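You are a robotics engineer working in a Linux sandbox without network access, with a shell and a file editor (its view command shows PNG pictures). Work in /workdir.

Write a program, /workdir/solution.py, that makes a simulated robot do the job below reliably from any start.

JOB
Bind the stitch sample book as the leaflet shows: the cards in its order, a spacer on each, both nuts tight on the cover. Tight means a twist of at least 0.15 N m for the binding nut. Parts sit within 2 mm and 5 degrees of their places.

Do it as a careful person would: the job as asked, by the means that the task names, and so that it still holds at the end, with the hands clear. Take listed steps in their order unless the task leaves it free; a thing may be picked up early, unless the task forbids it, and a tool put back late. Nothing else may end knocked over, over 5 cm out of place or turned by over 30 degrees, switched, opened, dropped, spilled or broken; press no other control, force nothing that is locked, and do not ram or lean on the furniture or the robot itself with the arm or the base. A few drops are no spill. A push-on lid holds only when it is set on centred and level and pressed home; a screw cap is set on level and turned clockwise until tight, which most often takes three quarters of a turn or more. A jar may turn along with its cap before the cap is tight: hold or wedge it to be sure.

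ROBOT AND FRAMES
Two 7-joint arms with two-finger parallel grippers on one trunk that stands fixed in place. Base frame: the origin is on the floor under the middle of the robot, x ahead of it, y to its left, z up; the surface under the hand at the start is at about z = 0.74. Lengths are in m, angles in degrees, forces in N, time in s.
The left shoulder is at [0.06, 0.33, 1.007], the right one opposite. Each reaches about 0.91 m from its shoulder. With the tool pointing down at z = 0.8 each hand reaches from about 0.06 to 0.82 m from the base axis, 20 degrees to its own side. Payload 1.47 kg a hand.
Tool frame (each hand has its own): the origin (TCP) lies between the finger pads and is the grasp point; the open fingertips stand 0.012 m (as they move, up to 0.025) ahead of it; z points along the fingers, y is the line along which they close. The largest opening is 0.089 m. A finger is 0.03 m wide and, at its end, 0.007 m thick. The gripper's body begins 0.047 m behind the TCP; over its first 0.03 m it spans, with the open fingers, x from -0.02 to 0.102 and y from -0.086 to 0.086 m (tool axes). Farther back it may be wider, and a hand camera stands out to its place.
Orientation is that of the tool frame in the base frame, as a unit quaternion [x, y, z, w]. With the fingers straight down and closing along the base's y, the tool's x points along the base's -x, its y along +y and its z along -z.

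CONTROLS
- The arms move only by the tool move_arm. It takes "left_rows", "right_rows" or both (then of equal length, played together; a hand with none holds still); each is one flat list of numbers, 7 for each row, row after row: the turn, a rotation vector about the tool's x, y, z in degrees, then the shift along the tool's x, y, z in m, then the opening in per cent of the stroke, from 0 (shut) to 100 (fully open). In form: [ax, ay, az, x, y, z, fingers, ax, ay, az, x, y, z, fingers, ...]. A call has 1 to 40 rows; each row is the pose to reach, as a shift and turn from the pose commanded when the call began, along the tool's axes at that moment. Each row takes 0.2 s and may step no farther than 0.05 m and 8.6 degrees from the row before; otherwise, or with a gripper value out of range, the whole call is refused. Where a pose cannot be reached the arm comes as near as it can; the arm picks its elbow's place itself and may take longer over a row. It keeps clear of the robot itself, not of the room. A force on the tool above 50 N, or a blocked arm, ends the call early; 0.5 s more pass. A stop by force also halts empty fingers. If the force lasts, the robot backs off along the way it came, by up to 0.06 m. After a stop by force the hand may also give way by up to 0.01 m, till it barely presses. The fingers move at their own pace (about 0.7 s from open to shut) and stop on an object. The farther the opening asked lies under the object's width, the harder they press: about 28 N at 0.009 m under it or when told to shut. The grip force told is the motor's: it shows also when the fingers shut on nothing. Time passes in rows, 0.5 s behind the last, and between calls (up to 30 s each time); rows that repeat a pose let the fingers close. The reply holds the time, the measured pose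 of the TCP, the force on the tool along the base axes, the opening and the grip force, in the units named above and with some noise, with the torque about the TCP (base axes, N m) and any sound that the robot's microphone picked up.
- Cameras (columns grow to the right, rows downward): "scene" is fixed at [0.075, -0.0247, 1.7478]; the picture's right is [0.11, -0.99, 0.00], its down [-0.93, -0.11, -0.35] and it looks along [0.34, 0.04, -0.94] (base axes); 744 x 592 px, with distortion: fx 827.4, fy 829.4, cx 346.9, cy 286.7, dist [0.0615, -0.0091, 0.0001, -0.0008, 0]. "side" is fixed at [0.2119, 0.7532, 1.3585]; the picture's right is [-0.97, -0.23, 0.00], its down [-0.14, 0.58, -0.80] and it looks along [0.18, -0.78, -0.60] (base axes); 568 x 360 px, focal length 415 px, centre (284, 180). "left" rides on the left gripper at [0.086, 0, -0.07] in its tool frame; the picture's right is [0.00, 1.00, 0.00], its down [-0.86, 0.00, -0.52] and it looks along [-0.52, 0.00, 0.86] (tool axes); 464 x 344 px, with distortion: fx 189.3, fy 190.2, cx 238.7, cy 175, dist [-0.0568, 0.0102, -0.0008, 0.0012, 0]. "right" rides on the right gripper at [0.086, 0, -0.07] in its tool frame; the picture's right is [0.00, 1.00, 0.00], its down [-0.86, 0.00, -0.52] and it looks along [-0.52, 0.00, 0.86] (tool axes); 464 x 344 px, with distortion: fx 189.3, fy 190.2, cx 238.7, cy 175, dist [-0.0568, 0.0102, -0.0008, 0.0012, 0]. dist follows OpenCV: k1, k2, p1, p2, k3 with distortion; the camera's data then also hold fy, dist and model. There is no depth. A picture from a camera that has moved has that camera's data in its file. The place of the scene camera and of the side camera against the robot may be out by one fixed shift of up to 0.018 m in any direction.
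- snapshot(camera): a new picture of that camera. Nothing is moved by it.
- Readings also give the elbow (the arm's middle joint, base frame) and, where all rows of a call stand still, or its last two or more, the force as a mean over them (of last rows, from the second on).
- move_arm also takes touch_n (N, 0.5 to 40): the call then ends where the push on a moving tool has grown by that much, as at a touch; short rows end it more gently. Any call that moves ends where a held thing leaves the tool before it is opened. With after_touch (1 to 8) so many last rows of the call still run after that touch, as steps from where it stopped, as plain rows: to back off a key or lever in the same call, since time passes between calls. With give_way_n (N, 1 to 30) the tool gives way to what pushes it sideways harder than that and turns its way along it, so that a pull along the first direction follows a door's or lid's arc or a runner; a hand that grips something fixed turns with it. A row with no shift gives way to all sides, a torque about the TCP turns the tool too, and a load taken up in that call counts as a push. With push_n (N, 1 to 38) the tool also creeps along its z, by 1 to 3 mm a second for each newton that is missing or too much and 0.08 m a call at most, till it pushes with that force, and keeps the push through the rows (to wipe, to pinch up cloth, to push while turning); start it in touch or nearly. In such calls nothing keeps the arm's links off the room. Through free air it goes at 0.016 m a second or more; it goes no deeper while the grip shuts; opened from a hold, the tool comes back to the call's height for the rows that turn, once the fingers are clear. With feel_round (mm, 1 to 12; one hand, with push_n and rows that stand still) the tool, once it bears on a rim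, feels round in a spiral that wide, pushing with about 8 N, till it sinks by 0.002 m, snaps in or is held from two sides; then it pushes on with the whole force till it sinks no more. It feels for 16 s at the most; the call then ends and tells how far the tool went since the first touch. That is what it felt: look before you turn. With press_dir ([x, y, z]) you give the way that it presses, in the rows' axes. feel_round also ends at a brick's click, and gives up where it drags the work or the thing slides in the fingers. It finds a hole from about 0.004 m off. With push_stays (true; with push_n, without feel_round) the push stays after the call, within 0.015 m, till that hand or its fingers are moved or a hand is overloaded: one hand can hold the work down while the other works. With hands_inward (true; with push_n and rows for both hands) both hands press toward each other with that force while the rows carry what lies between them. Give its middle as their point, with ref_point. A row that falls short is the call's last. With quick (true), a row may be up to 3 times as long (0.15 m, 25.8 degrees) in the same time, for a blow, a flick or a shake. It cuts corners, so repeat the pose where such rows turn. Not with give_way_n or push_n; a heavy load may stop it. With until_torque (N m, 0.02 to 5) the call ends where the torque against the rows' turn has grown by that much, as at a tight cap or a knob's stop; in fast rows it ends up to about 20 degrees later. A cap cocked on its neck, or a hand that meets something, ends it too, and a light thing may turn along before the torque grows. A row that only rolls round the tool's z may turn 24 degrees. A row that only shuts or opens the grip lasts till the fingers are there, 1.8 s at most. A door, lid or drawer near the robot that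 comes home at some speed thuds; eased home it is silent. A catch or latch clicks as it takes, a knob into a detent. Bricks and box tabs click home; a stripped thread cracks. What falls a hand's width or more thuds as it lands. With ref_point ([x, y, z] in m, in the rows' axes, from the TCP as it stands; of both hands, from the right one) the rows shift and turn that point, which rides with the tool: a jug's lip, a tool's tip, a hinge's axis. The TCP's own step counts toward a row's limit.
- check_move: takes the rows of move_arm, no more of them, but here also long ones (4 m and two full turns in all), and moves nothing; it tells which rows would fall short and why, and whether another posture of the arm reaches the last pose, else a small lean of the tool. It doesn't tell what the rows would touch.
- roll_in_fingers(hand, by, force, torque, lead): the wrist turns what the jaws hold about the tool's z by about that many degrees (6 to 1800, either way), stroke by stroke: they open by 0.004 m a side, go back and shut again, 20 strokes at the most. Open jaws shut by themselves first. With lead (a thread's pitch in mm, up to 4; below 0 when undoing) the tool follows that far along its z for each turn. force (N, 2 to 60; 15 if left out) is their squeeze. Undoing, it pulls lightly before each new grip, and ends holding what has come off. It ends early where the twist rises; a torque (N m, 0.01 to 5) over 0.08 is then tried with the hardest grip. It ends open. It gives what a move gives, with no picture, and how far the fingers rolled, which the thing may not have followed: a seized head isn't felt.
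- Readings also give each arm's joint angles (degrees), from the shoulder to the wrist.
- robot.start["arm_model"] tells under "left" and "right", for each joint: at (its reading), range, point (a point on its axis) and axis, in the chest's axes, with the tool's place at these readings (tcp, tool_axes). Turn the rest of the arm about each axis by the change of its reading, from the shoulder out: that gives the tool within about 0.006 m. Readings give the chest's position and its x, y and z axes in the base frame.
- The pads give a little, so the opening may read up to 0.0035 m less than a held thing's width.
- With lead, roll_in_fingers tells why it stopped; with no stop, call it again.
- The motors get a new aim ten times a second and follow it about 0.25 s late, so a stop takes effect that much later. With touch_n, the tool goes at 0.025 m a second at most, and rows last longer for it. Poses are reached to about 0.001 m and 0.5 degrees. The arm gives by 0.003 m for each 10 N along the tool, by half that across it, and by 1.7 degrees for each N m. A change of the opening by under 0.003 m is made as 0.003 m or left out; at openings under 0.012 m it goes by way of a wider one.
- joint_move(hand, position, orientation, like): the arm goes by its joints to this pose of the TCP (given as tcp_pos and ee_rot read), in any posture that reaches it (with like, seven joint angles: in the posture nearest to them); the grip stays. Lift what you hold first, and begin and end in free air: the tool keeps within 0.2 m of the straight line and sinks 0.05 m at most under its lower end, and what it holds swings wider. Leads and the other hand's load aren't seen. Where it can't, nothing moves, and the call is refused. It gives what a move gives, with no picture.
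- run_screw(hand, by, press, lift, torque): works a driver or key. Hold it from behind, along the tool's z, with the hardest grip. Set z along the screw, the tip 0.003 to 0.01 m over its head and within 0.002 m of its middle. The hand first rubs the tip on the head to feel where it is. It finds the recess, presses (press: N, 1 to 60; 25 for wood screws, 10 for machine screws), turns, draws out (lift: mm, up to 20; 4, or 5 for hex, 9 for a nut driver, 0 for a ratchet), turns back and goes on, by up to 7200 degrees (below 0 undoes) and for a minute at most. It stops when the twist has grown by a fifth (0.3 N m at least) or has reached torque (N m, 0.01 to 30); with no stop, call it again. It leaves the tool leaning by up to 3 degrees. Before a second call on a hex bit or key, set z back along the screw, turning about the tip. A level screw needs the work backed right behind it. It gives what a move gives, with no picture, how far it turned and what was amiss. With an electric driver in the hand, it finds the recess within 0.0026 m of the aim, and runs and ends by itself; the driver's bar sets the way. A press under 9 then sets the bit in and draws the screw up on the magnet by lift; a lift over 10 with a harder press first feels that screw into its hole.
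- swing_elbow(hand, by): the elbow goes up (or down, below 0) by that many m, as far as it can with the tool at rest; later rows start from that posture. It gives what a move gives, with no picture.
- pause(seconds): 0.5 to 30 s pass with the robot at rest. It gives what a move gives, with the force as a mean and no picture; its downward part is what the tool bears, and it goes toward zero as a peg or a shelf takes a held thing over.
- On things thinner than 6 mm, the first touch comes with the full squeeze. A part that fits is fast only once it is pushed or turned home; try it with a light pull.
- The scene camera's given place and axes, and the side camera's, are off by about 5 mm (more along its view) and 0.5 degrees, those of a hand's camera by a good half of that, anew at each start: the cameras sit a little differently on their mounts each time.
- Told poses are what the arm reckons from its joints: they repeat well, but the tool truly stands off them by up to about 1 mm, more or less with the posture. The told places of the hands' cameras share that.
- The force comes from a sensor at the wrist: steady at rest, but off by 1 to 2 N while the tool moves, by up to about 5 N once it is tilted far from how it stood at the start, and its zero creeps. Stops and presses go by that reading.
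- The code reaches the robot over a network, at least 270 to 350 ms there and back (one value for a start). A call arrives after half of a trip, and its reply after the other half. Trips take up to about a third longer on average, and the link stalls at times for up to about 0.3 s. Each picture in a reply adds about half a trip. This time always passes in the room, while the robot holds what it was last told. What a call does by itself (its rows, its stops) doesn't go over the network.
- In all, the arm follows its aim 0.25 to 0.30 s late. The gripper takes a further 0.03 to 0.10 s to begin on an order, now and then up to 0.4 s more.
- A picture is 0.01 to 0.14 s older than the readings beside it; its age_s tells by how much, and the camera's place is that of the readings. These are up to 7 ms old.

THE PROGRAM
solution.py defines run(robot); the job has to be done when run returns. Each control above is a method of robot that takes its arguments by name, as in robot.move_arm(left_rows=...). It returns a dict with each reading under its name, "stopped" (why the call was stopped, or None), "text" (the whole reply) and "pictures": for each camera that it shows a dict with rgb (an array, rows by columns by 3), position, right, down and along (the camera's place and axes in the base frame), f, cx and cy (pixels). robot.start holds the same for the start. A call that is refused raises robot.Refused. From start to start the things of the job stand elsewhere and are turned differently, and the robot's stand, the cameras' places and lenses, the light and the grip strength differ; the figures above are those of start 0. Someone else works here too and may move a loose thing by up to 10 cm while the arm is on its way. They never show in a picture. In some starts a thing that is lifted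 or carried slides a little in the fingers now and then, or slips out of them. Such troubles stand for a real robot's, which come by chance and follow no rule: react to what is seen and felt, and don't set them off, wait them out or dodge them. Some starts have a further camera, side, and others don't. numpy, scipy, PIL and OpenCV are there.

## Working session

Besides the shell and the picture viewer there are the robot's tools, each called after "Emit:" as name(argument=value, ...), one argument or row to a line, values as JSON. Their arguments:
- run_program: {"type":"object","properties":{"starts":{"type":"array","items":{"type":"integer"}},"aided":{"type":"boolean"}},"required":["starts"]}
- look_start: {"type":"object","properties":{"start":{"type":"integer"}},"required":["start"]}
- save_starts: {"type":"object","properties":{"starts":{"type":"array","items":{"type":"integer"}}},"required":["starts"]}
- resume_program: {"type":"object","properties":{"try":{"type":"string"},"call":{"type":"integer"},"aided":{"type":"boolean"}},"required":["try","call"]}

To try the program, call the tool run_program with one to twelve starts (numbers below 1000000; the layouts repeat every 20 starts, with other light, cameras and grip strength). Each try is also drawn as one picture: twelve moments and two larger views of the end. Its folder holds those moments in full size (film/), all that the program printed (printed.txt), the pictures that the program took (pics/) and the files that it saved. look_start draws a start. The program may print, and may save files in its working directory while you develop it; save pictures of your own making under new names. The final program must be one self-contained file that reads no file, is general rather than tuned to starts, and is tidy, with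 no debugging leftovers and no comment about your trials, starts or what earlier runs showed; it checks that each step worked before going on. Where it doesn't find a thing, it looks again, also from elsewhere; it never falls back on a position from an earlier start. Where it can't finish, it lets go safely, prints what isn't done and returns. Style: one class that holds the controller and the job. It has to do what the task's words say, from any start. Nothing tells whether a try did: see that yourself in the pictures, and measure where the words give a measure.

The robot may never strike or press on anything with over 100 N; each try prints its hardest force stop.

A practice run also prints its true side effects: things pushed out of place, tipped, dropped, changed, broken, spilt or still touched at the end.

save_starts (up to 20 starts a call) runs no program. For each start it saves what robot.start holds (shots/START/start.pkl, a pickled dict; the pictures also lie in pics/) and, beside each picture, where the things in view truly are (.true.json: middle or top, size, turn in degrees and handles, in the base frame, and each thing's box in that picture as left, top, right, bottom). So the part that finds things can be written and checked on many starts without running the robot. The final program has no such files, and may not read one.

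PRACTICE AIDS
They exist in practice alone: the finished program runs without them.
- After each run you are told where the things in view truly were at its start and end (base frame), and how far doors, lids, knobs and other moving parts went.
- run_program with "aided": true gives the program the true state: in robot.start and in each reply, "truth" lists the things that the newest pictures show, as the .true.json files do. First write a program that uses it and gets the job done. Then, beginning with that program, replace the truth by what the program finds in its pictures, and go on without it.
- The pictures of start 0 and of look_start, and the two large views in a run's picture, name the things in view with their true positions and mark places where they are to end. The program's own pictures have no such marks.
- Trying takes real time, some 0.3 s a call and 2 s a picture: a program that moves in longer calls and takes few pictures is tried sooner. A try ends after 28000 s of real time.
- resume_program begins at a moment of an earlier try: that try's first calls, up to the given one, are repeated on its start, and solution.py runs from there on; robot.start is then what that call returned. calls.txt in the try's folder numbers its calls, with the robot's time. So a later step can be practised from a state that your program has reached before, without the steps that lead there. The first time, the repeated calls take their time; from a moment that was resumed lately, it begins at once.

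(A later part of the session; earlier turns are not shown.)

View /workdir/v/m_scene_0.png

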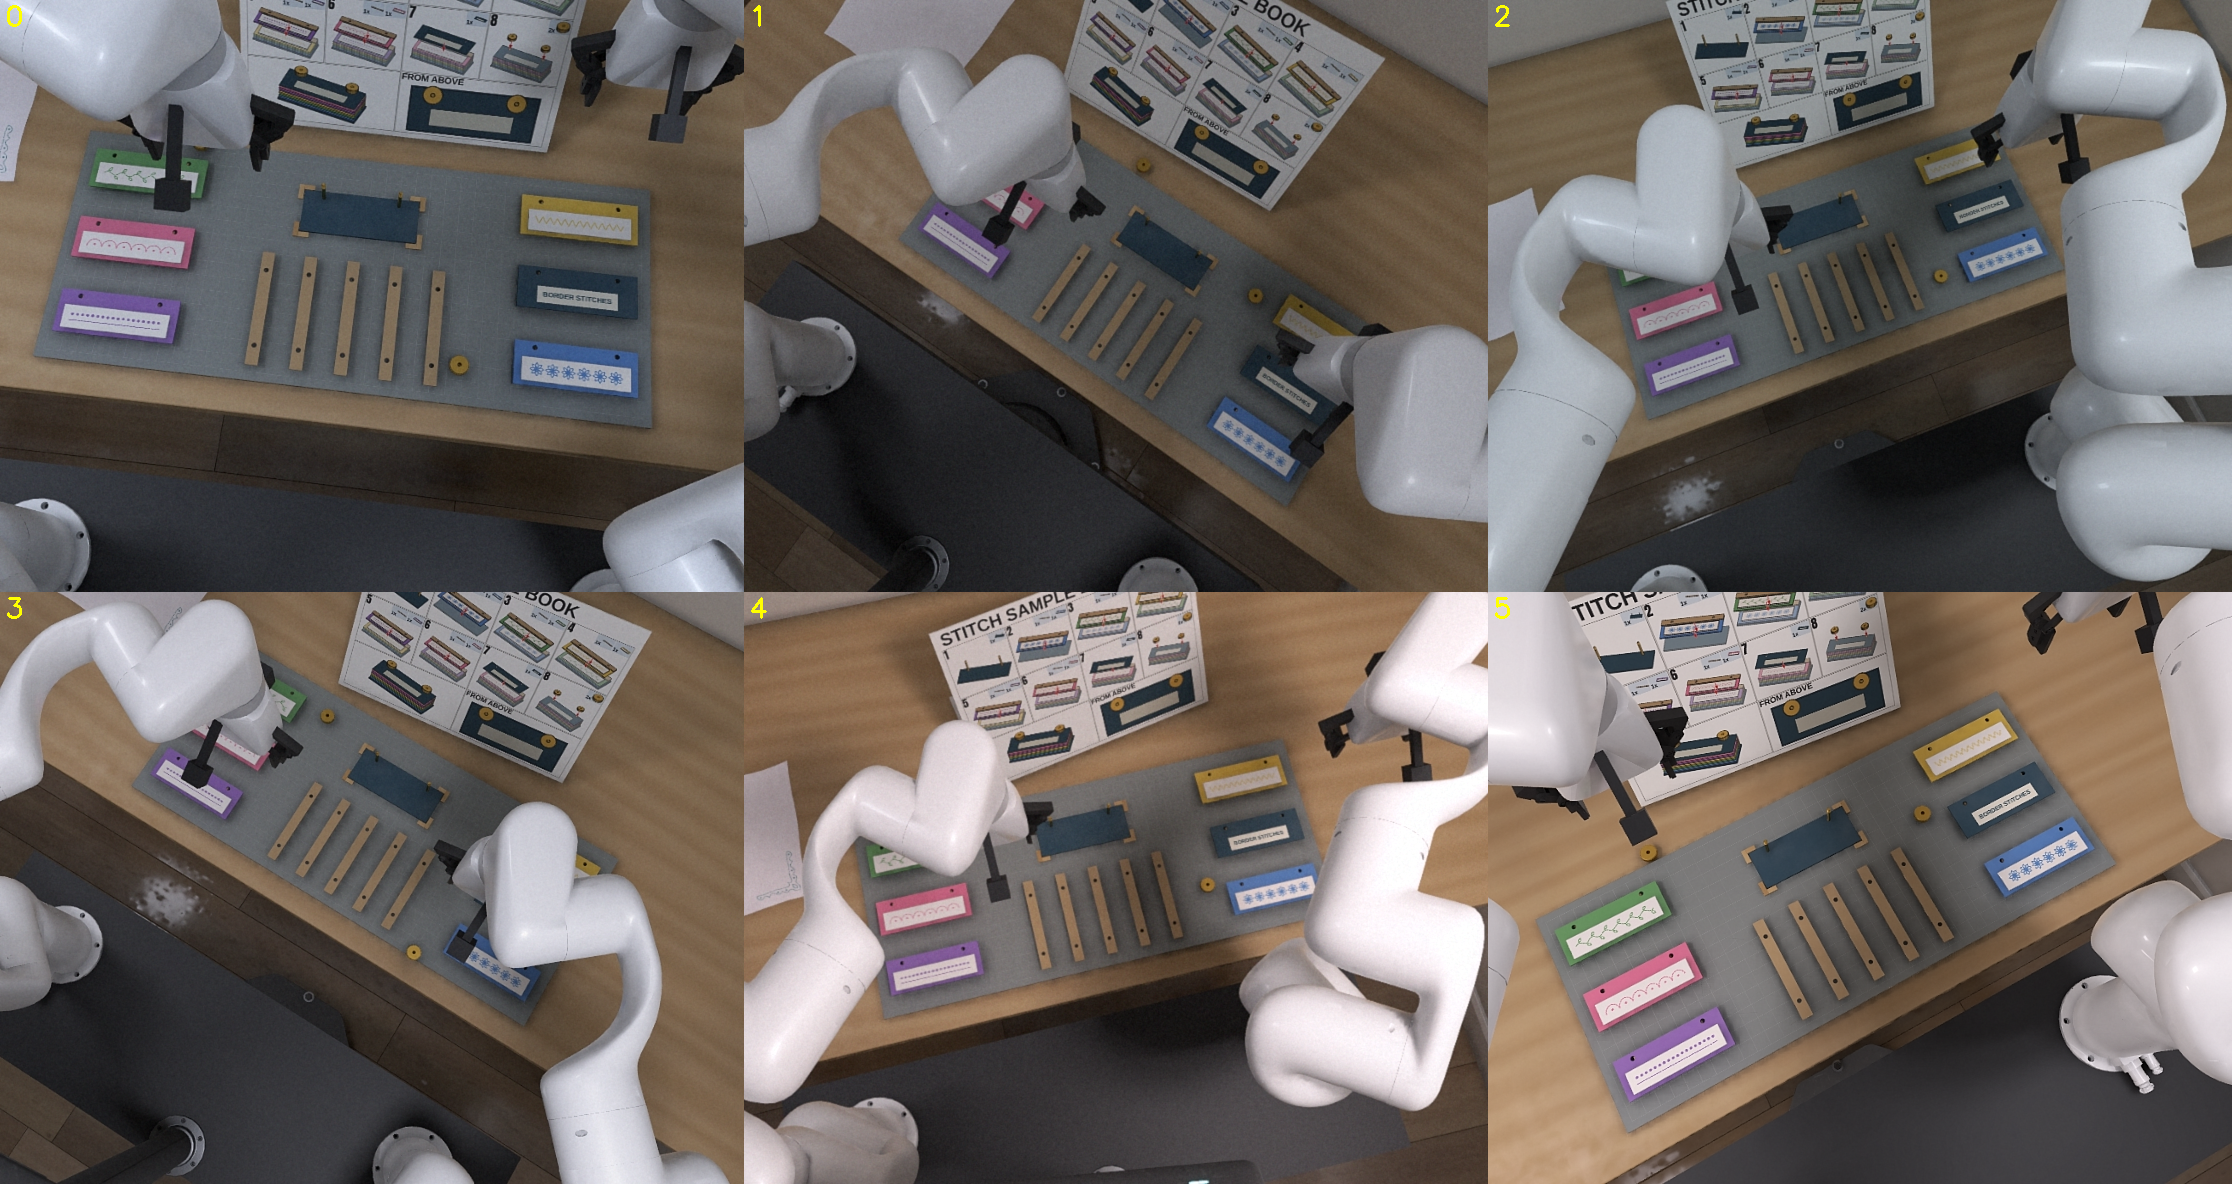

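View /workdir/v/m_side_0.png

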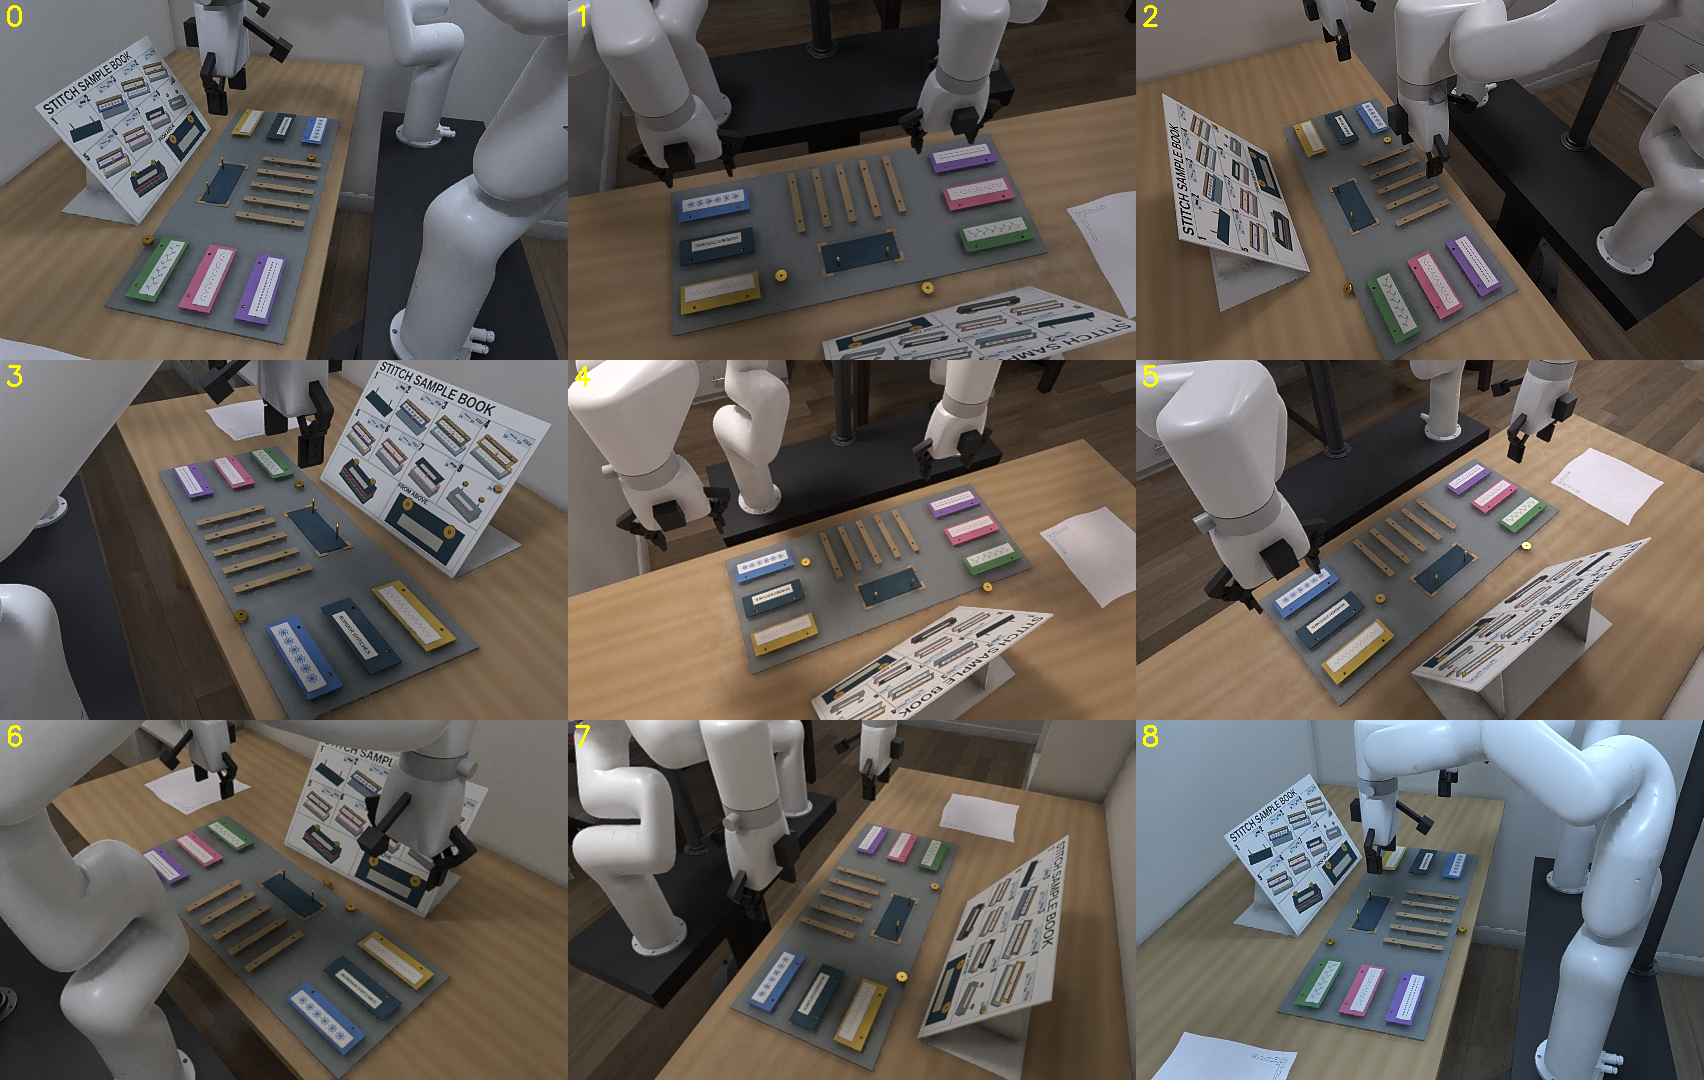

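View /workdir/v/m_scene_6.png

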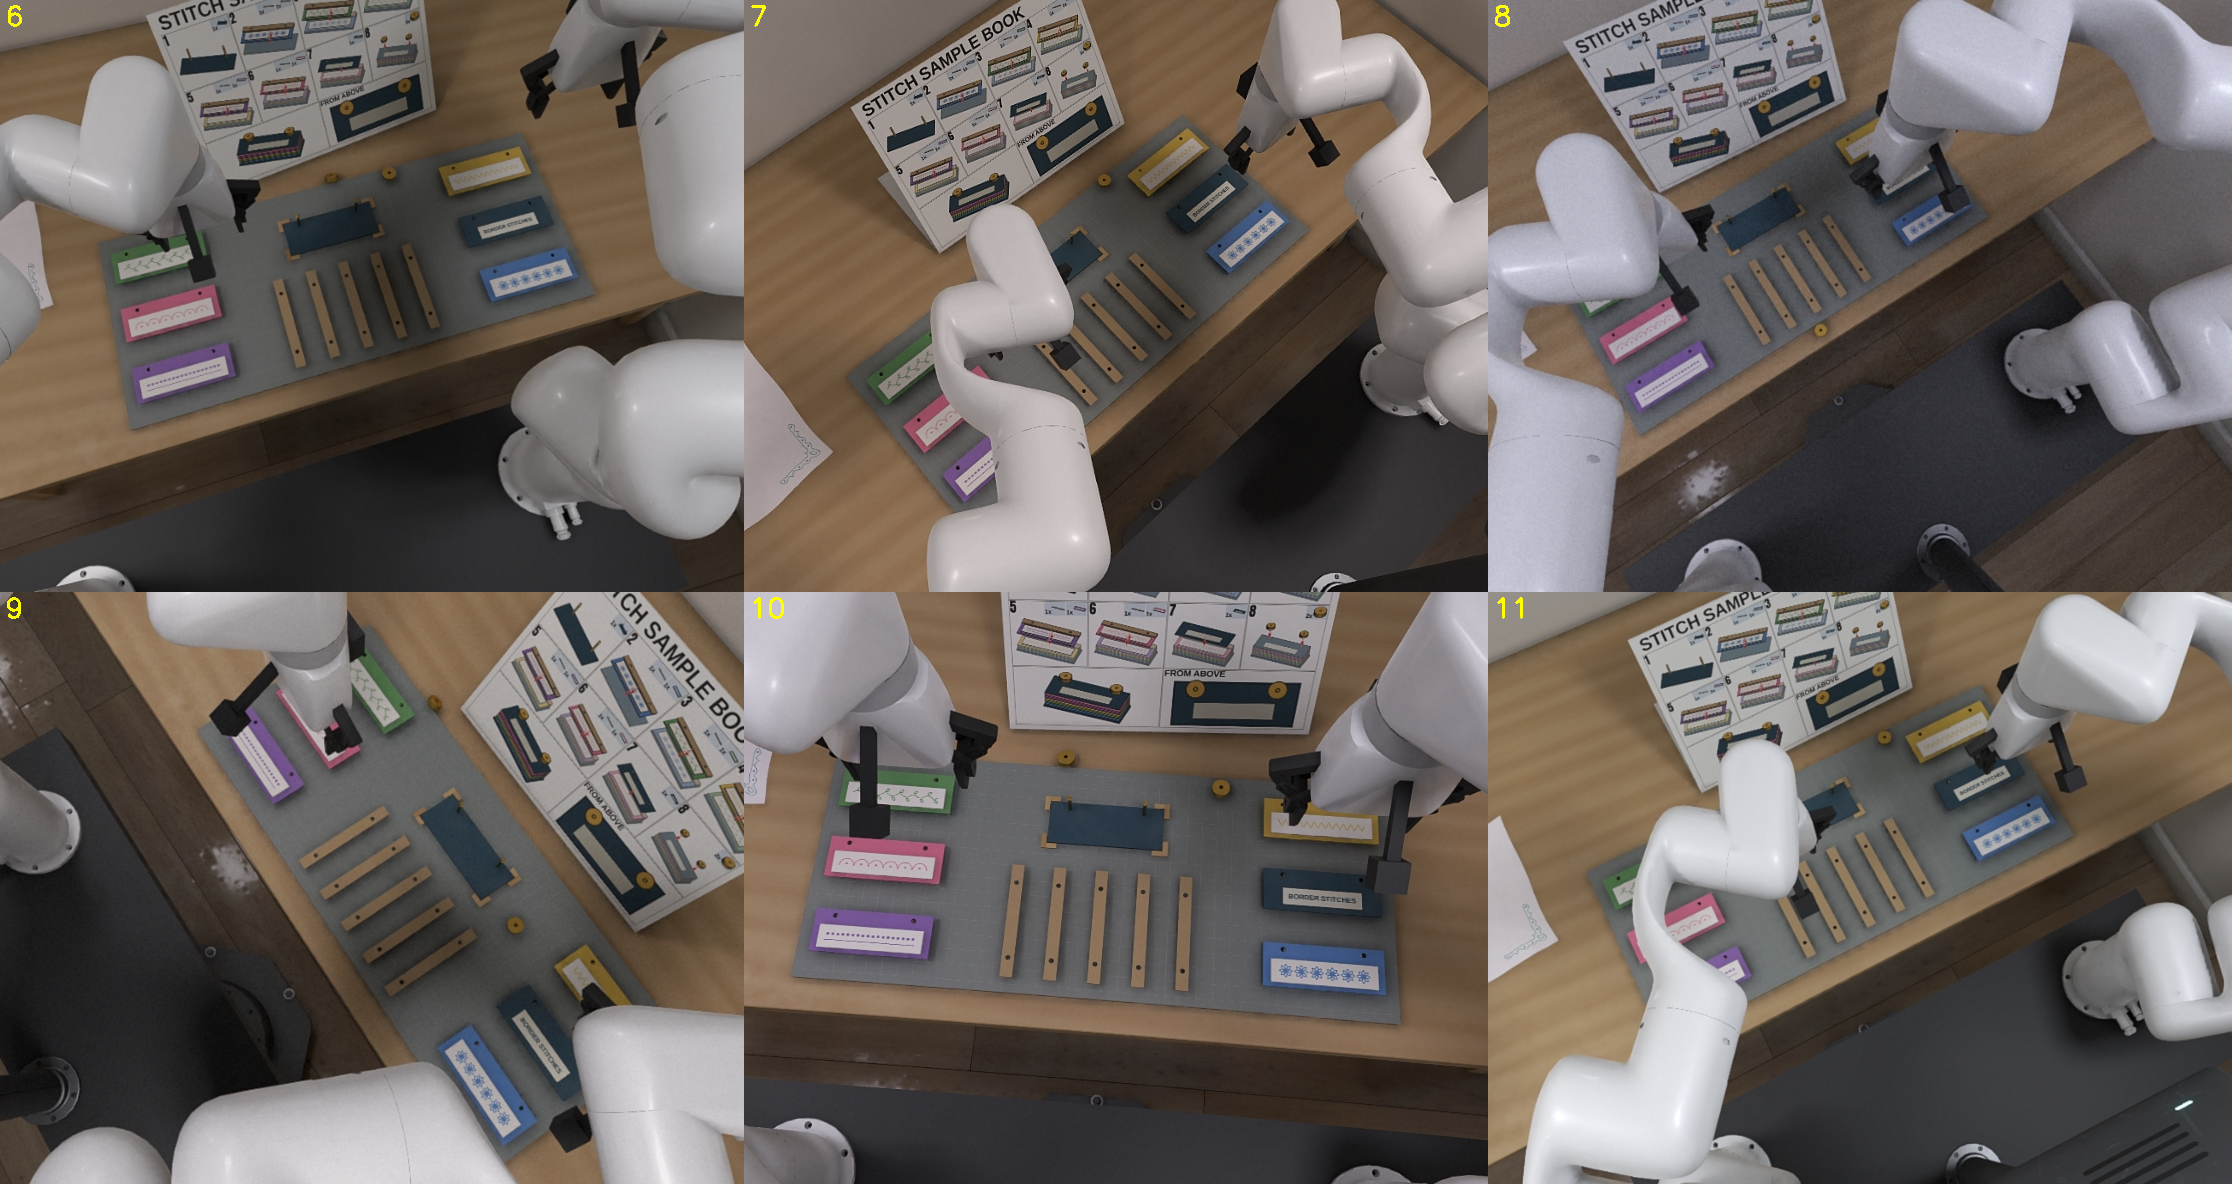

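View /workdir/v/m_scene_12.png

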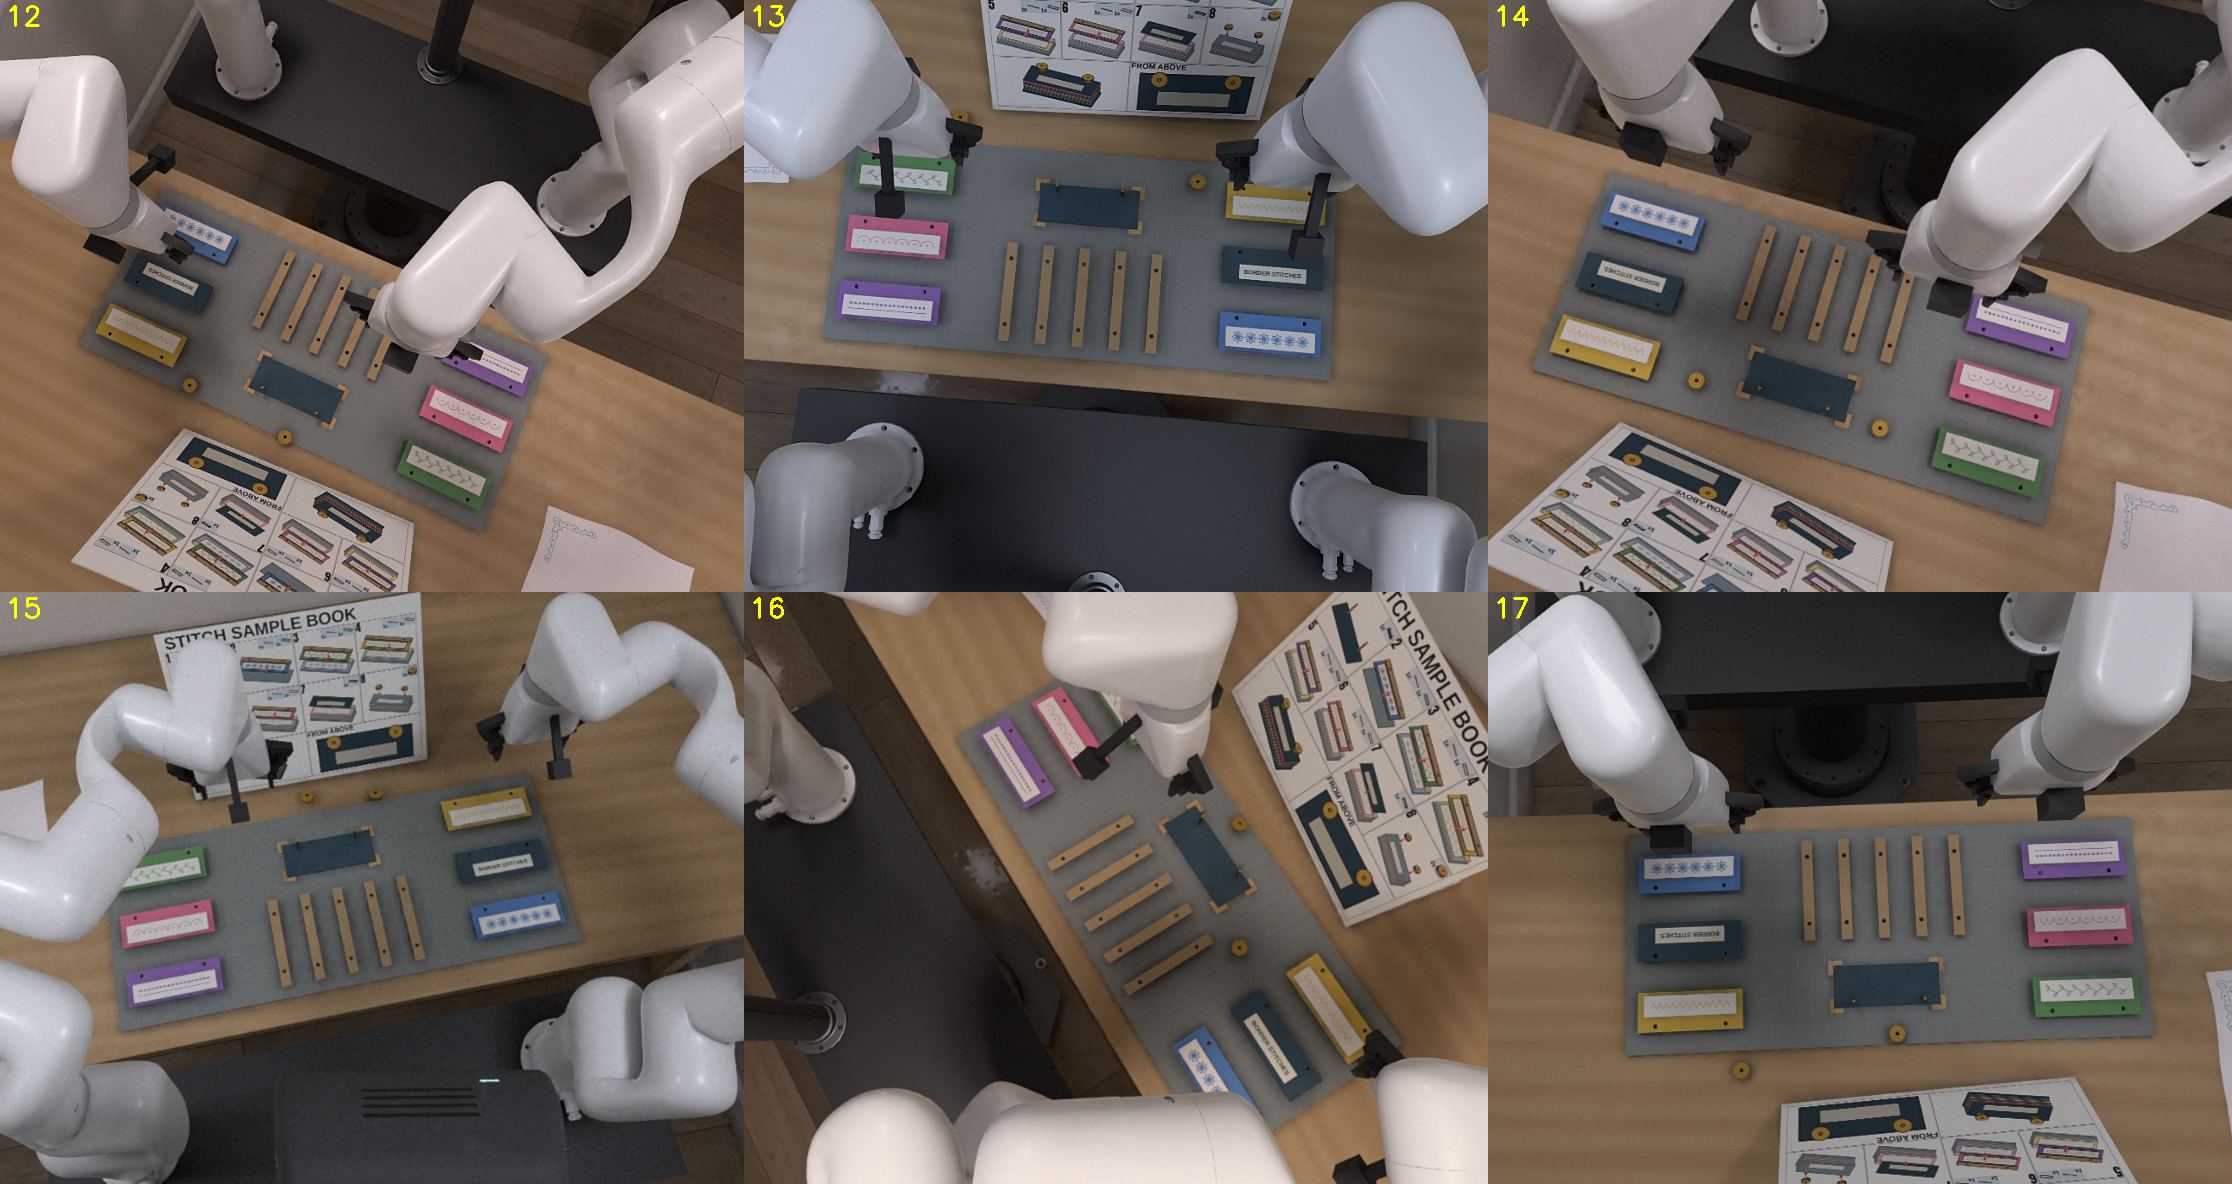

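```bash
cd /workdir; python3 -c "
import cv2,pickle
s=pickle.load(open('shots/2/start.pkl','rb'))
im=s['pictures']['scene']['rgb'][0:190,160:470,::-1]
a=cv2.resize(im,None,fx=4,fy=4,interpolation=cv2.INTER_CUBIC)
s=pickle.load(open('shots/5/start.pkl','rb'))
im=s['pictures']['scene']['rgb'][0:190,110:420,::-1]
b=cv2.resize(im,None,fx=4,fy=4,interpolation=cv2.INTER_CUBIC)
import numpy as np
cv2.imwrite('v/leaf.png',np.vstack([a,b]))
"
```

```text
(no output)
```

View /workdir/v/leaf.png

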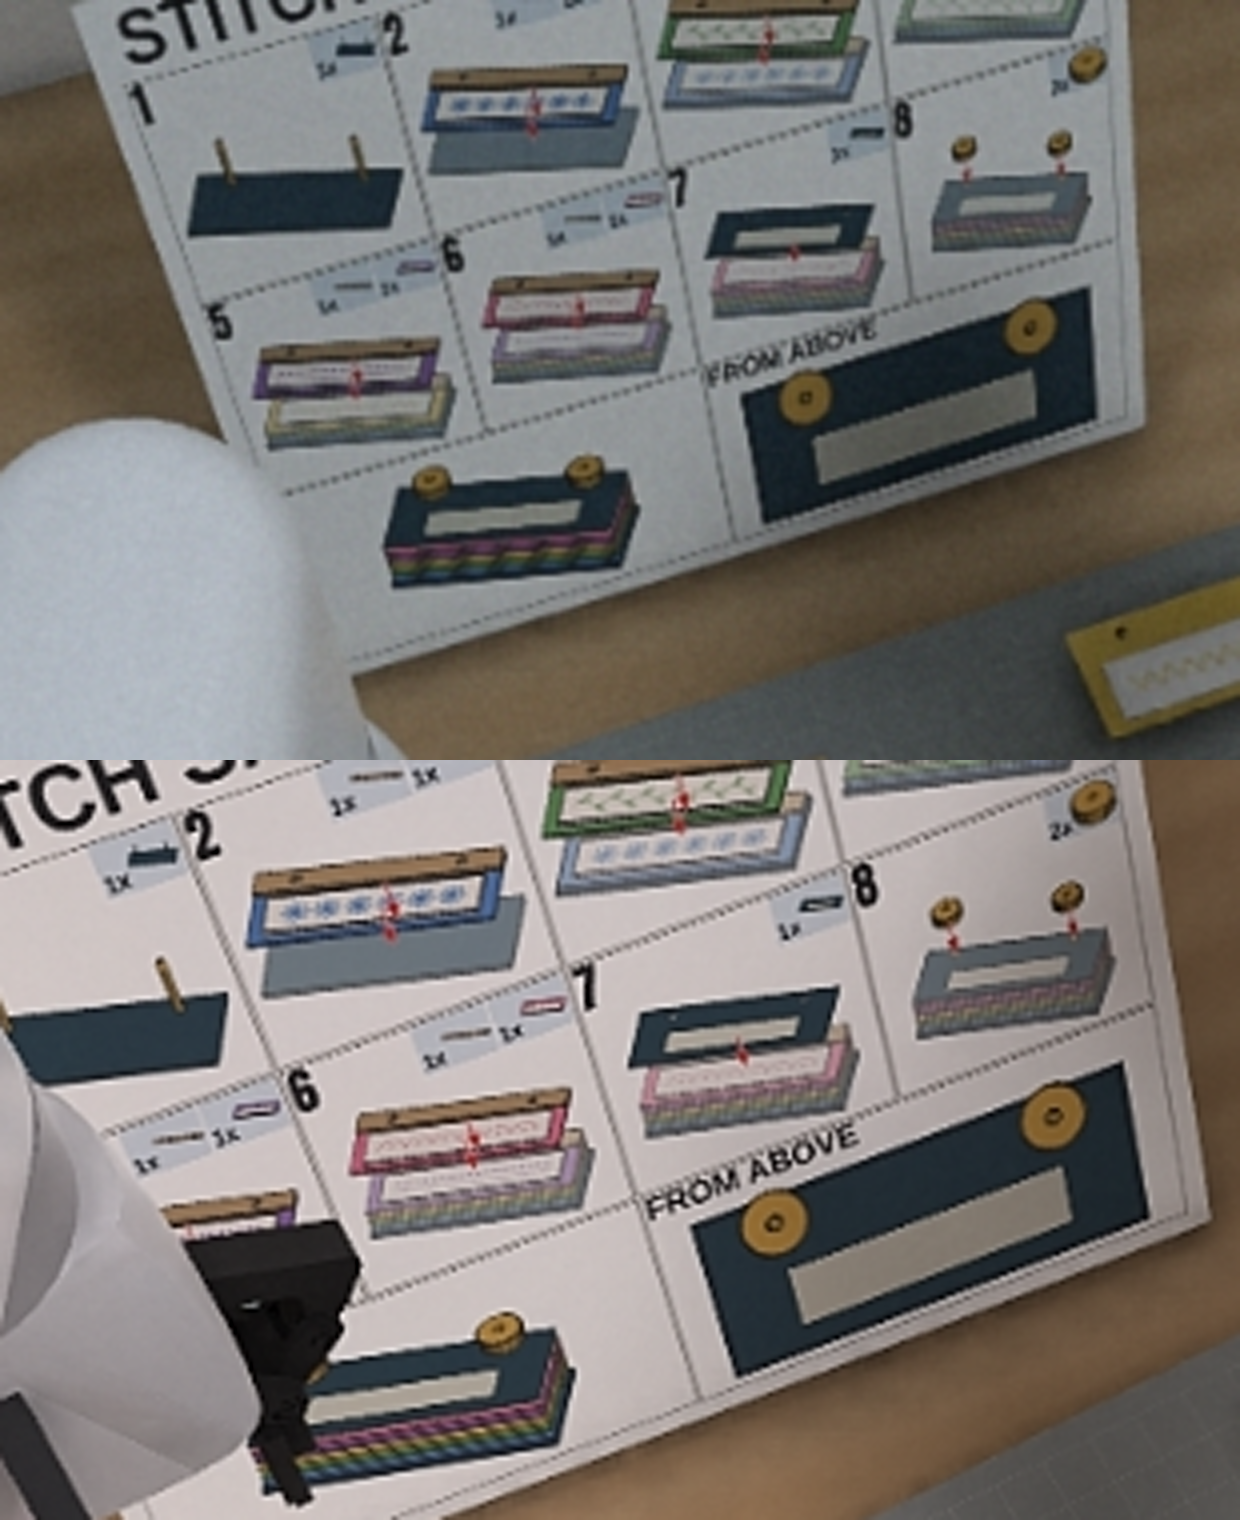

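```bash
cd /workdir; cat > dev/probe_lib.py <<'E'
import numpy as np, pickle, time
from scipy.spatial.transform import Rotation as Rot
def down(yaw):
    c,s=np.cos(np.radians(yaw)),np.sin(np.radians(yaw))
    return np.array([[c,s,0],[s,-c,0],[0,0,-1.]])
class P:
    def __init__(s,robot):
        s.r=robot; s.last=robot.start; s.grip={'left':100,'right':100}; s.log=[]
    def pose(s,h):
        return np.array(s.last[h+'_tcp_pos']),Rot.from_quat(s.last[h+'_ee_rot']).as_matrix()
    def rows(s,h,p,R,g,step=0.04,ang=8,hold=0):
        p0,R0=s.pose(h)
        d=R0.T@(np.array(p)-p0); w=np.degrees(Rot.from_matrix(R0.T@R).as_rotvec())
        n=int(max(1,np.ceil(np.linalg.norm(d)/step),np.ceil(np.linalg.norm(w)/ang)))
        out=[]
        for i in list(range(1,n+1))+[n]*hold:
            out+=list(w*i/n)+list(d*i/n)+[g]
        return [float(x) for x in out]
    def go(s,h,p,R=None,g=None,step=0.04,hold=0,**k):
        if g is not None: s.grip[h]=g
        if R is None: R=s.pose(h)[1]
        s.last=s.r.move_arm(**{h+'_rows':s.rows(h,p,R,s.grip[h],step,hold=hold)},**k)
        q,Q=s.pose(h)
        print('go',h,np.round(p,4),'err',np.round((q-p)*1e3,1),np.round(np.degrees(Rot.from_matrix(Q@R.T).as_rotvec()),2),s.last['stopped'],s.last[h+'_wrist_force'],s.last[h+'_finger_gap'],s.last[h+'_grip_force'],s.last[h+'_joint angles'],s.last['clock'],list(s.last['pictures']))
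        return s.last
    def snap(s,c,tag=''):
        r=s.r.snapshot(camera=c); s.log.append((tag,c,dict(r))); return r
    def save(s):
        pickle.dump(s.log,open('log.pkl','wb'))
E
cat dev/probe_lib.py > solution.py; cat >> solution.py <<'E'
def run(robot):
    s=P(robot)
    print([a for a in dir(robot) if not a.startswith('_')])
    r=s.go('left',[0.35,0.40,1.05],down(180+30))
    print(r['text']); print(list(r))
    s.go('right',[0.52,-0.25,1.0],down(180))
    r=s.snap('right','a'); print(r['text']); print(list(r))
    s.go('right',[0.523,0.01,0.92],down(180)); s.snap('right','book1')
    s.go('right',[0.543,0.01,0.83],down(180)); s.snap('right','book2')
    s.go('right',[0.523,0.01,0.83],down(90)); s.snap('right','book3')
    s.go('right',[0.523,0.01,0.81],down(90)); s.snap('right','book4')
    s.go('right',[0.45,0.01,0.83],down(135)); s.snap('right','sp0')
    s.go('right',[0.38,-0.045,0.83],down(180)); s.snap('right','sp1')
    s.go('right',[0.38,-0.1,0.79],down(180)); s.snap('right','sp2')
    s.go('right',[0.36,-0.134,0.79],down(180)); s.snap('right','nut1')
    s.go('right',[0.348,-0.275,0.85],down(90)); s.snap('right','card1')
    s.go('right',[0.348,-0.275,0.80],down(90)); s.snap('right','card2')
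    s.go('right',[0.348,-0.275,0.85],down(90))
    s.go('right',[0.548,-0.275,0.85],down(180)); s.snap('right','card3')
    s.go('right',[0.50,-0.275,0.85],down(180),g=0,hold=5); s.snap('right','closed')
    s.snap('scene','scene'); s.snap('side','side')
    s.save()
E
```

```text
(no output)
```

Emit:
run_program(
  starts=[0],
  aided=true,
)

```text
start 0: the program ran to its end; ended at 38 s after 30 calls; force stops 0; side effects: none; picture: runs/002_start0/film.png
truly, at the start (base frame, m): sample card middle [0.348, -0.275, 0.758], turned -90.0 degrees; spacer strip middle [0.38, 0.12, 0.756], turned 0.0 degrees; sample card middle [0.548, 0.295, 0.758], turned -90.0 degrees; spacer strip middle [0.38, 0.065, 0.756], turned 0.0 degrees; sample card middle [0.548, -0.275, 0.758], turned -90.0 degrees; spacer strip middle [0.38, 0.01, 0.756], turned 0.0 degrees; sample card middle [0.348, 0.295, 0.758], turned -90.0 degrees; spacer strip middle [0.38, -0.045, 0.756], turned 0.0 degrees; sample card middle [0.448, 0.295, 0.758], turned -90.0 degrees; spacer strip middle [0.38, -0.1, 0.756], turned 0.0 degrees; front cover middle [0.448, -0.275, 0.756], turned -90.0 degrees; binding nut middle [0.604, 0.235, 0.752], turned -105.0 degrees; binding nut middle [0.335, -0.134, 0.752], turned -99.0 degrees; book parts board middle [0.448, 0.01, 0.747], turned -90.0 degrees; sample book leaflet middle [0.747, -0.022, 0.873], turned -90.0 degrees; back cover middle [0.523, 0.01, 0.768], turned -90.0 degrees
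truly, at the end (base frame, m): sample card middle [0.348, -0.275, 0.758], turned -90.0 degrees; spacer strip middle [0.38, 0.12, 0.756], turned 0.0 degrees; sample card middle [0.548, 0.295, 0.758], turned -90.0 degrees; spacer strip middle [0.38, 0.065, 0.756], turned 0.0 degrees; sample card middle [0.548, -0.275, 0.758], turned -90.0 degrees; spacer strip middle [0.38, 0.01, 0.756], turned 0.0 degrees; sample card middle [0.348, 0.295, 0.758], turned -90.0 degrees; spacer strip middle [0.38, -0.045, 0.756], turned 0.0 degrees; sample card middle [0.448, 0.295, 0.758], turned -90.0 degrees; spacer strip middle [0.38, -0.1, 0.756], turned 0.0 degrees; front cover middle [0.448, -0.275, 0.756], turned -90.0 degrees; binding nut middle [0.604, 0.235, 0.752], turned -105.0 degrees; binding nut middle [0.335, -0.134, 0.752], turned -99.0 degrees; back cover middle [0.523, 0.01, 0.768], turned -90.0 degrees; book parts board middle [0.448, 0.01, 0.747], turned -90.0 degrees; sample book leaflet middle [0.747, -0.022, 0.873], turned -90.0 degrees
rce', 'right_ft_torque', 'right_finger_gap', 'right_grip_force', 'right_joint angles', 'right_elbow', "left joints allow a turn about the tool's z of", 'chest position', 'chest axes', 'truth', 'pictures']
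go right [ 0.52 -0.25  1.  ] err [-0.3 -0.5 -0.4] [-0.   -0.34  0.  ] None [-0.1, -0.2, -0.2] 0.0888 0.1 [-74.4, 34.8, 100.9, 111.6, -35.1, 78.1, -143.2] 4.2 []
taken
['stopped', 'text', 'taken', 'truth', 'pictures']
go right [0.523 0.01  0.92 ] err [ 0.6  0.  -0.1] [-0.23  0.34 -0.11] None [0.6, 0.1, -0.2] 0.0888 0.1 [-13.5, 41.9, 67.0, 92.7, -39.8, 73.2, -119.2] 7.0 []
go right [0.543 0.01  0.83 ] err [-1.2  1.1  0.4] [ 0.34  0.11 -0.11] None [0.0, 0.1, 0.2] 0.0888 0.1 [-10.3, 50.2, 60.5, 94.1, -47.3, 64.7, -117.0] 9.1 []
go right [0.523 0.01  0.83 ] err [ 0.  -0.4 -0.3] [-0.08 -0.08  0.16] None [0.1, 0.0, 0.0] 0.0888 0.0 [-2.3, 38.6, 46.6, 100.0, -33.3, 56.1, -32.9] 12.9 []
go right [0.523 0.01  0.81 ] err [0.3 0.3 0.4] [-0.   -0.16 -0.08] None [0.0, 0.0, 0.0] 0.0888 0.1 [-2.4, 41.0, 46.5, 100.3, -35.9, 54.6, -31.0] 14.7 []
go right [0.45 0.01 0.83] err [ 0.5 -0.8 -0.4] [ 0.    0.   -0.03] None [0.0, 0.0, -0.2] 0.0888 0.1 [-13.1, 35.0, 60.1, 114.2, -38.3, 53.3, -67.9] 17.2 []
go right [ 0.38  -0.045  0.83 ] err [-0.4  0.1  0.7] [ 0.34 -0.11  0.11] None [-0.2, 0.0, -0.1] 0.0888 0.0 [-38.8, 32.2, 82.4, 133.7, -43.2, 50.3, -106.9] 19.8 []
go right [ 0.38 -0.1   0.79] err [-0.5  0.5  0.5] [-0.23  0.34  0.  ] None [-0.1, 0.2, -0.2] 0.0888 0.2 [-45.4, 32.4, 78.8, 140.8, -48.8, 44.3, -109.0] 21.5 []
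go right [ 0.36  -0.134  0.79 ] err [ 0.1 -0.2 -0.1] [-0.23 -0.23  0.11] None [-0.6, -0.2, -0.3] 0.0888 0.0 [-59.0, 30.3, 87.4, 148.3, -49.7, 41.9, -110.8] 23.1 []
go right [ 0.348 -0.275  0.85 ] err [ 0.3 -0.6 -0.5] [ 0.16 -0.    0.  ] None [0.0, 0.0, -0.5] 0.0888 0.0 [-116.2, 39.7, 123.7, 158.8, -40.9, 53.8, -48.3] 26.9 []
go right [ 0.348 -0.275  0.8  ] err [ 0.2  0.6 -0.5] [-0.08  0.08 -0.32] None [-0.2, -0.2, -0.2] 0.0888 0.0 [-110.5, 28.8, 113.6, 161.3, -43.6, 39.9, -47.6] 28.7 []
go right [ 0.348 -0.275  0.85 ] err [-0.4 -0.5  1.2] [-0.   -0.16  0.16] None [-0.2, -0.2, -0.3] 0.0888 0.0 [-116.6, 39.9, 124.4, 158.9, -40.8, 54.2, -48.3] 30.4 []
go right [ 0.548 -0.275  0.85 ] err [ 0.2  0.3 -1.8] [0.   0.46 0.11] None [0.1, -0.5, -0.2] 0.0888 0.1 [-62.1, 45.9, 79.1, 117.5, -51.5, 64.1, -138.5] 33.7 []
go right [ 0.5   -0.275  0.85 ] err [-0.1  0.2  0.3] [-0.11 -0.34 -0.11] None [0.1, -0.3, -0.2] 0.0 22.3 [-73.1, 42.5, 87.0, 128.6, -50.9, 60.7, -136.3] 36.5 []
```

```bash
cd /workdir; ls runs runs/002_start0 runs/002_start0/pics | head -70; head -c 3000 runs/002_start0/printed.txt; head -5 runs/002_start0/calls.txt
```

```text
runs:
002_start0

runs/002_start0:
calls.txt
film
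film.png
log.pkl
pics
printed.txt
solution.py

runs/002_start0/pics:
000_left.json
000_left.png
000_right.json
000_right.png
000_scene.json
000_scene.png
000_side.json
000_side.png
003_right.json
003_right.png
006_right.json
006_right.png
008_right.json
008_right.png
011_right.json
011_right.png
013_right.json
013_right.png
015_right.json
015_right.png
018_right.json
018_right.png
020_right.json
020_right.png
022_right.json
022_right.png
025_right.json
025_right.png
027_right.json
027_right.png
031_right.json
031_right.png
033_right.json
033_right.png
034_scene.json
034_scene.png
035_side.json
035_side.png
['Refused', 'start']
go left [0.35 0.4  1.05] err [ 0.7 -0.4  0.5] [-0.03  0.11 -0.09] None [-0.3, -0.3, -0.2] 0.0888 0.1 [21.1, -40.1, -24.7, 134.1, -15.6, 83.6, -146.6] 3.0 []
clock: 3.0
left_tcp_pos: [0.3507, 0.3996, 1.0505]
left_ee_rot: [-0.258, 0.966, 0.0, -0.001]
left_wrist_force: [-0.3, -0.3, -0.2]
left_ft_torque: [0.03, -0.05, -0.01]
left_finger_gap: 0.0888
left_grip_force: 0.1
left_joint angles: [21.1, -40.1, -24.7, 134.1, -15.6, 83.6, -146.6]
left_elbow: [-0.0738, 0.405, 1.2618]
right_tcp_pos: [0.5842, -0.2705, 0.9957]
right_ee_rot: [-0.001, 1.0, 0.0, 0.001]
right_wrist_force: [0.2, -0.2, -0.4]
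right_ft_torque: [0.03, 0.01, 0.0]
right_finger_gap: 0.0888
right_grip_force: 0.1
right_joint angles: [-58.4, 38.2, 85.5, 97.6, -38.7, 81.1, -147.2]
right_elbow: [0.201, -0.4601, 1.235]
left joints allow a turn about the tool's z of: [100.0, -360.0]
chest position: [-0.0001, 0.0002, 1.007]
chest axes: [[1.0, 0.0, 0.0], [0.0, 1.0, 0.0], [0.0, 0.0, 1.0]]
['stopped', 'text', 'clock', 'left_tcp_pos', 'left_ee_rot', 'left_wrist_force', 'left_ft_torque', 'left_finger_gap', 'left_grip_force', 'left_joint angles', 'left_elbow', 'right_tcp_pos', 'right_ee_rot', 'right_wrist_force', 'right_ft_torque', 'right_finger_gap', 'right_grip_force', 'right_joint angles', 'right_elbow', "left joints allow a turn about the tool's z of", 'chest position', 'chest axes', 'truth', 'pictures']
go right [ 0.52 -0.25  1.  ] err [-0.3 -0.5 -0.4] [-0.   -0.34  0.  ] None [-0.1, -0.2, -0.2] 0.0888 0.1 [-74.4, 34.8, 100.9, 111.6, -35.1, 78.1, -143.2] 4.2 []
taken
['stopped', 'text', 'taken', 'truth', 'pictures']
go right [0.523 0.01  0.92 ] err [ 0.6  0.  -0.1] [-0.23  0.34 -0.11] None [0.6, 0.1, -0.2] 0.0888 0.1 [-13.5, 41.9, 67.0, 92.7, -39.8, 73.2, -119.2] 7.0 []
go right [0.543 0.01  0.83 ] err [-1.2  1.1  0.4] [ 0.34  0.11 -0.11] None [0.0, 0.1, 0.2] 0.0888 0.1 [-10.3, 50.2, 60.5, 94.1, -47.3, 64.7, -117.0] 9.1 []
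go right [0.523 0.01  0.83 ] err [ 0.  -0.4 -0.3] [-0.08 -0.08  0.16] None [0.1, 0.0, 0.0] 0.0888 0.0 [-2.3, 38.6, 46.6, 100.0, -33.3, 56.1, -32.9] 12.9 []
go right [0.523 0.01  0.81 ] err [0.3 0.3 0.4] [-0.   -0.16 -0.08] None [0.0, 0.0, 0.0] 0.0888 0.1 [-2.4, 41.0, 46.5, 100.3, -35.9, 54.6, -31.0] 14.7 []
go right [0.45 0.01 0.83] err [ 0.5 -0.8 -0.4] [ 0.    0.   -0.03] None [0.0, 0.0, -0.2] 0.0888 0.1 [-13.1, 35.0, 60.1, 114.2, -38.3, 53.3, -67.9] 17.2 []
go right [ 0.38  -0.045  0.83 ] err [-0.4  0.1  0.7] [ 0.34 -0.11  0.11] None [-0.2, 0.0, -0.1] 0.0888 0.0 [-38.8, 32.2, 82.4, 133.7, -43.2, 50.3, -106.9] 19.8 []
go right [ 0.38 -0.1   0.79] err [-0.5  0.5  0.5] [-0.23  0.34  0.  ] None [-0.1, 0.2, -0.2] 0.0888 0.2 [-45.4, 32.4, 78.8, 140.8, -48.8, 44.3, -109.0] 21.5 []
go right [ 0.36  -0.134  0.79 ] err [ 0.1 -0.2 -0.1] [-0.23 -0.23  0.11] None [-0.6, -0.2, -0.3] 0.0888 0.0 [-59.0, 30.3, 87.4, 148.3, -49.7, 41.9, -110.8] 23.1 []
go right [ 0.348 -0.275  0.85 ] err [ 0.3 -0.6 -0.5] [ 0.16 -0.    0.  ] None [0.0, 0.0, -0.5] 0.0888 0.0 [-116.2, 39.7, 123.7, 1 3.0 s move_arm
2 4.2 s move_arm
3 4.6 s snapshot
4 7.0 s move_arm
5 7.3 s snapshot
```

```bash
cd /workdir; cat > dev/sheet.py <<'E'
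import sys,cv2,numpy as np
# usage: sheet.py out cols scale files...
out,cols,sc=sys.argv[1],int(sys.argv[2]),float(sys.argv[3])
ims=[]
for f in sys.argv[4:]:
    im=cv2.imread(f); im=cv2.resize(im,None,fx=sc,fy=sc,interpolation=cv2.INTER_CUBIC if sc>1 else cv2.INTER_AREA)
    cv2.putText(im,f.split('/')[-1][:-4],(3,14),0,0.5,(0,255,255),1); ims.append(im)
H=max(i.shape[0] for i in ims);W=max(i.shape[1] for i in ims)
ims=[cv2.copyMakeBorder(i,0,H-i.shape[0],0,W-i.shape[1],0) for i in ims]
while len(ims)%cols: ims.append(np.zeros_like(ims[0]))
cv2.imwrite(out,np.vstack([np.hstack(ims[j:j+cols]) for j in range(0,len(ims),cols)]))
E
cd runs/002_start0/pics; python3 /workdir/dev/sheet.py /workdir/v/a.png 3 1.4 008_right.png 011_right.png 013_right.png 015_right.png 020_right.png 022_right.png 027_right.png 031_right.png 033_right.png
```

```text
(no output)
```

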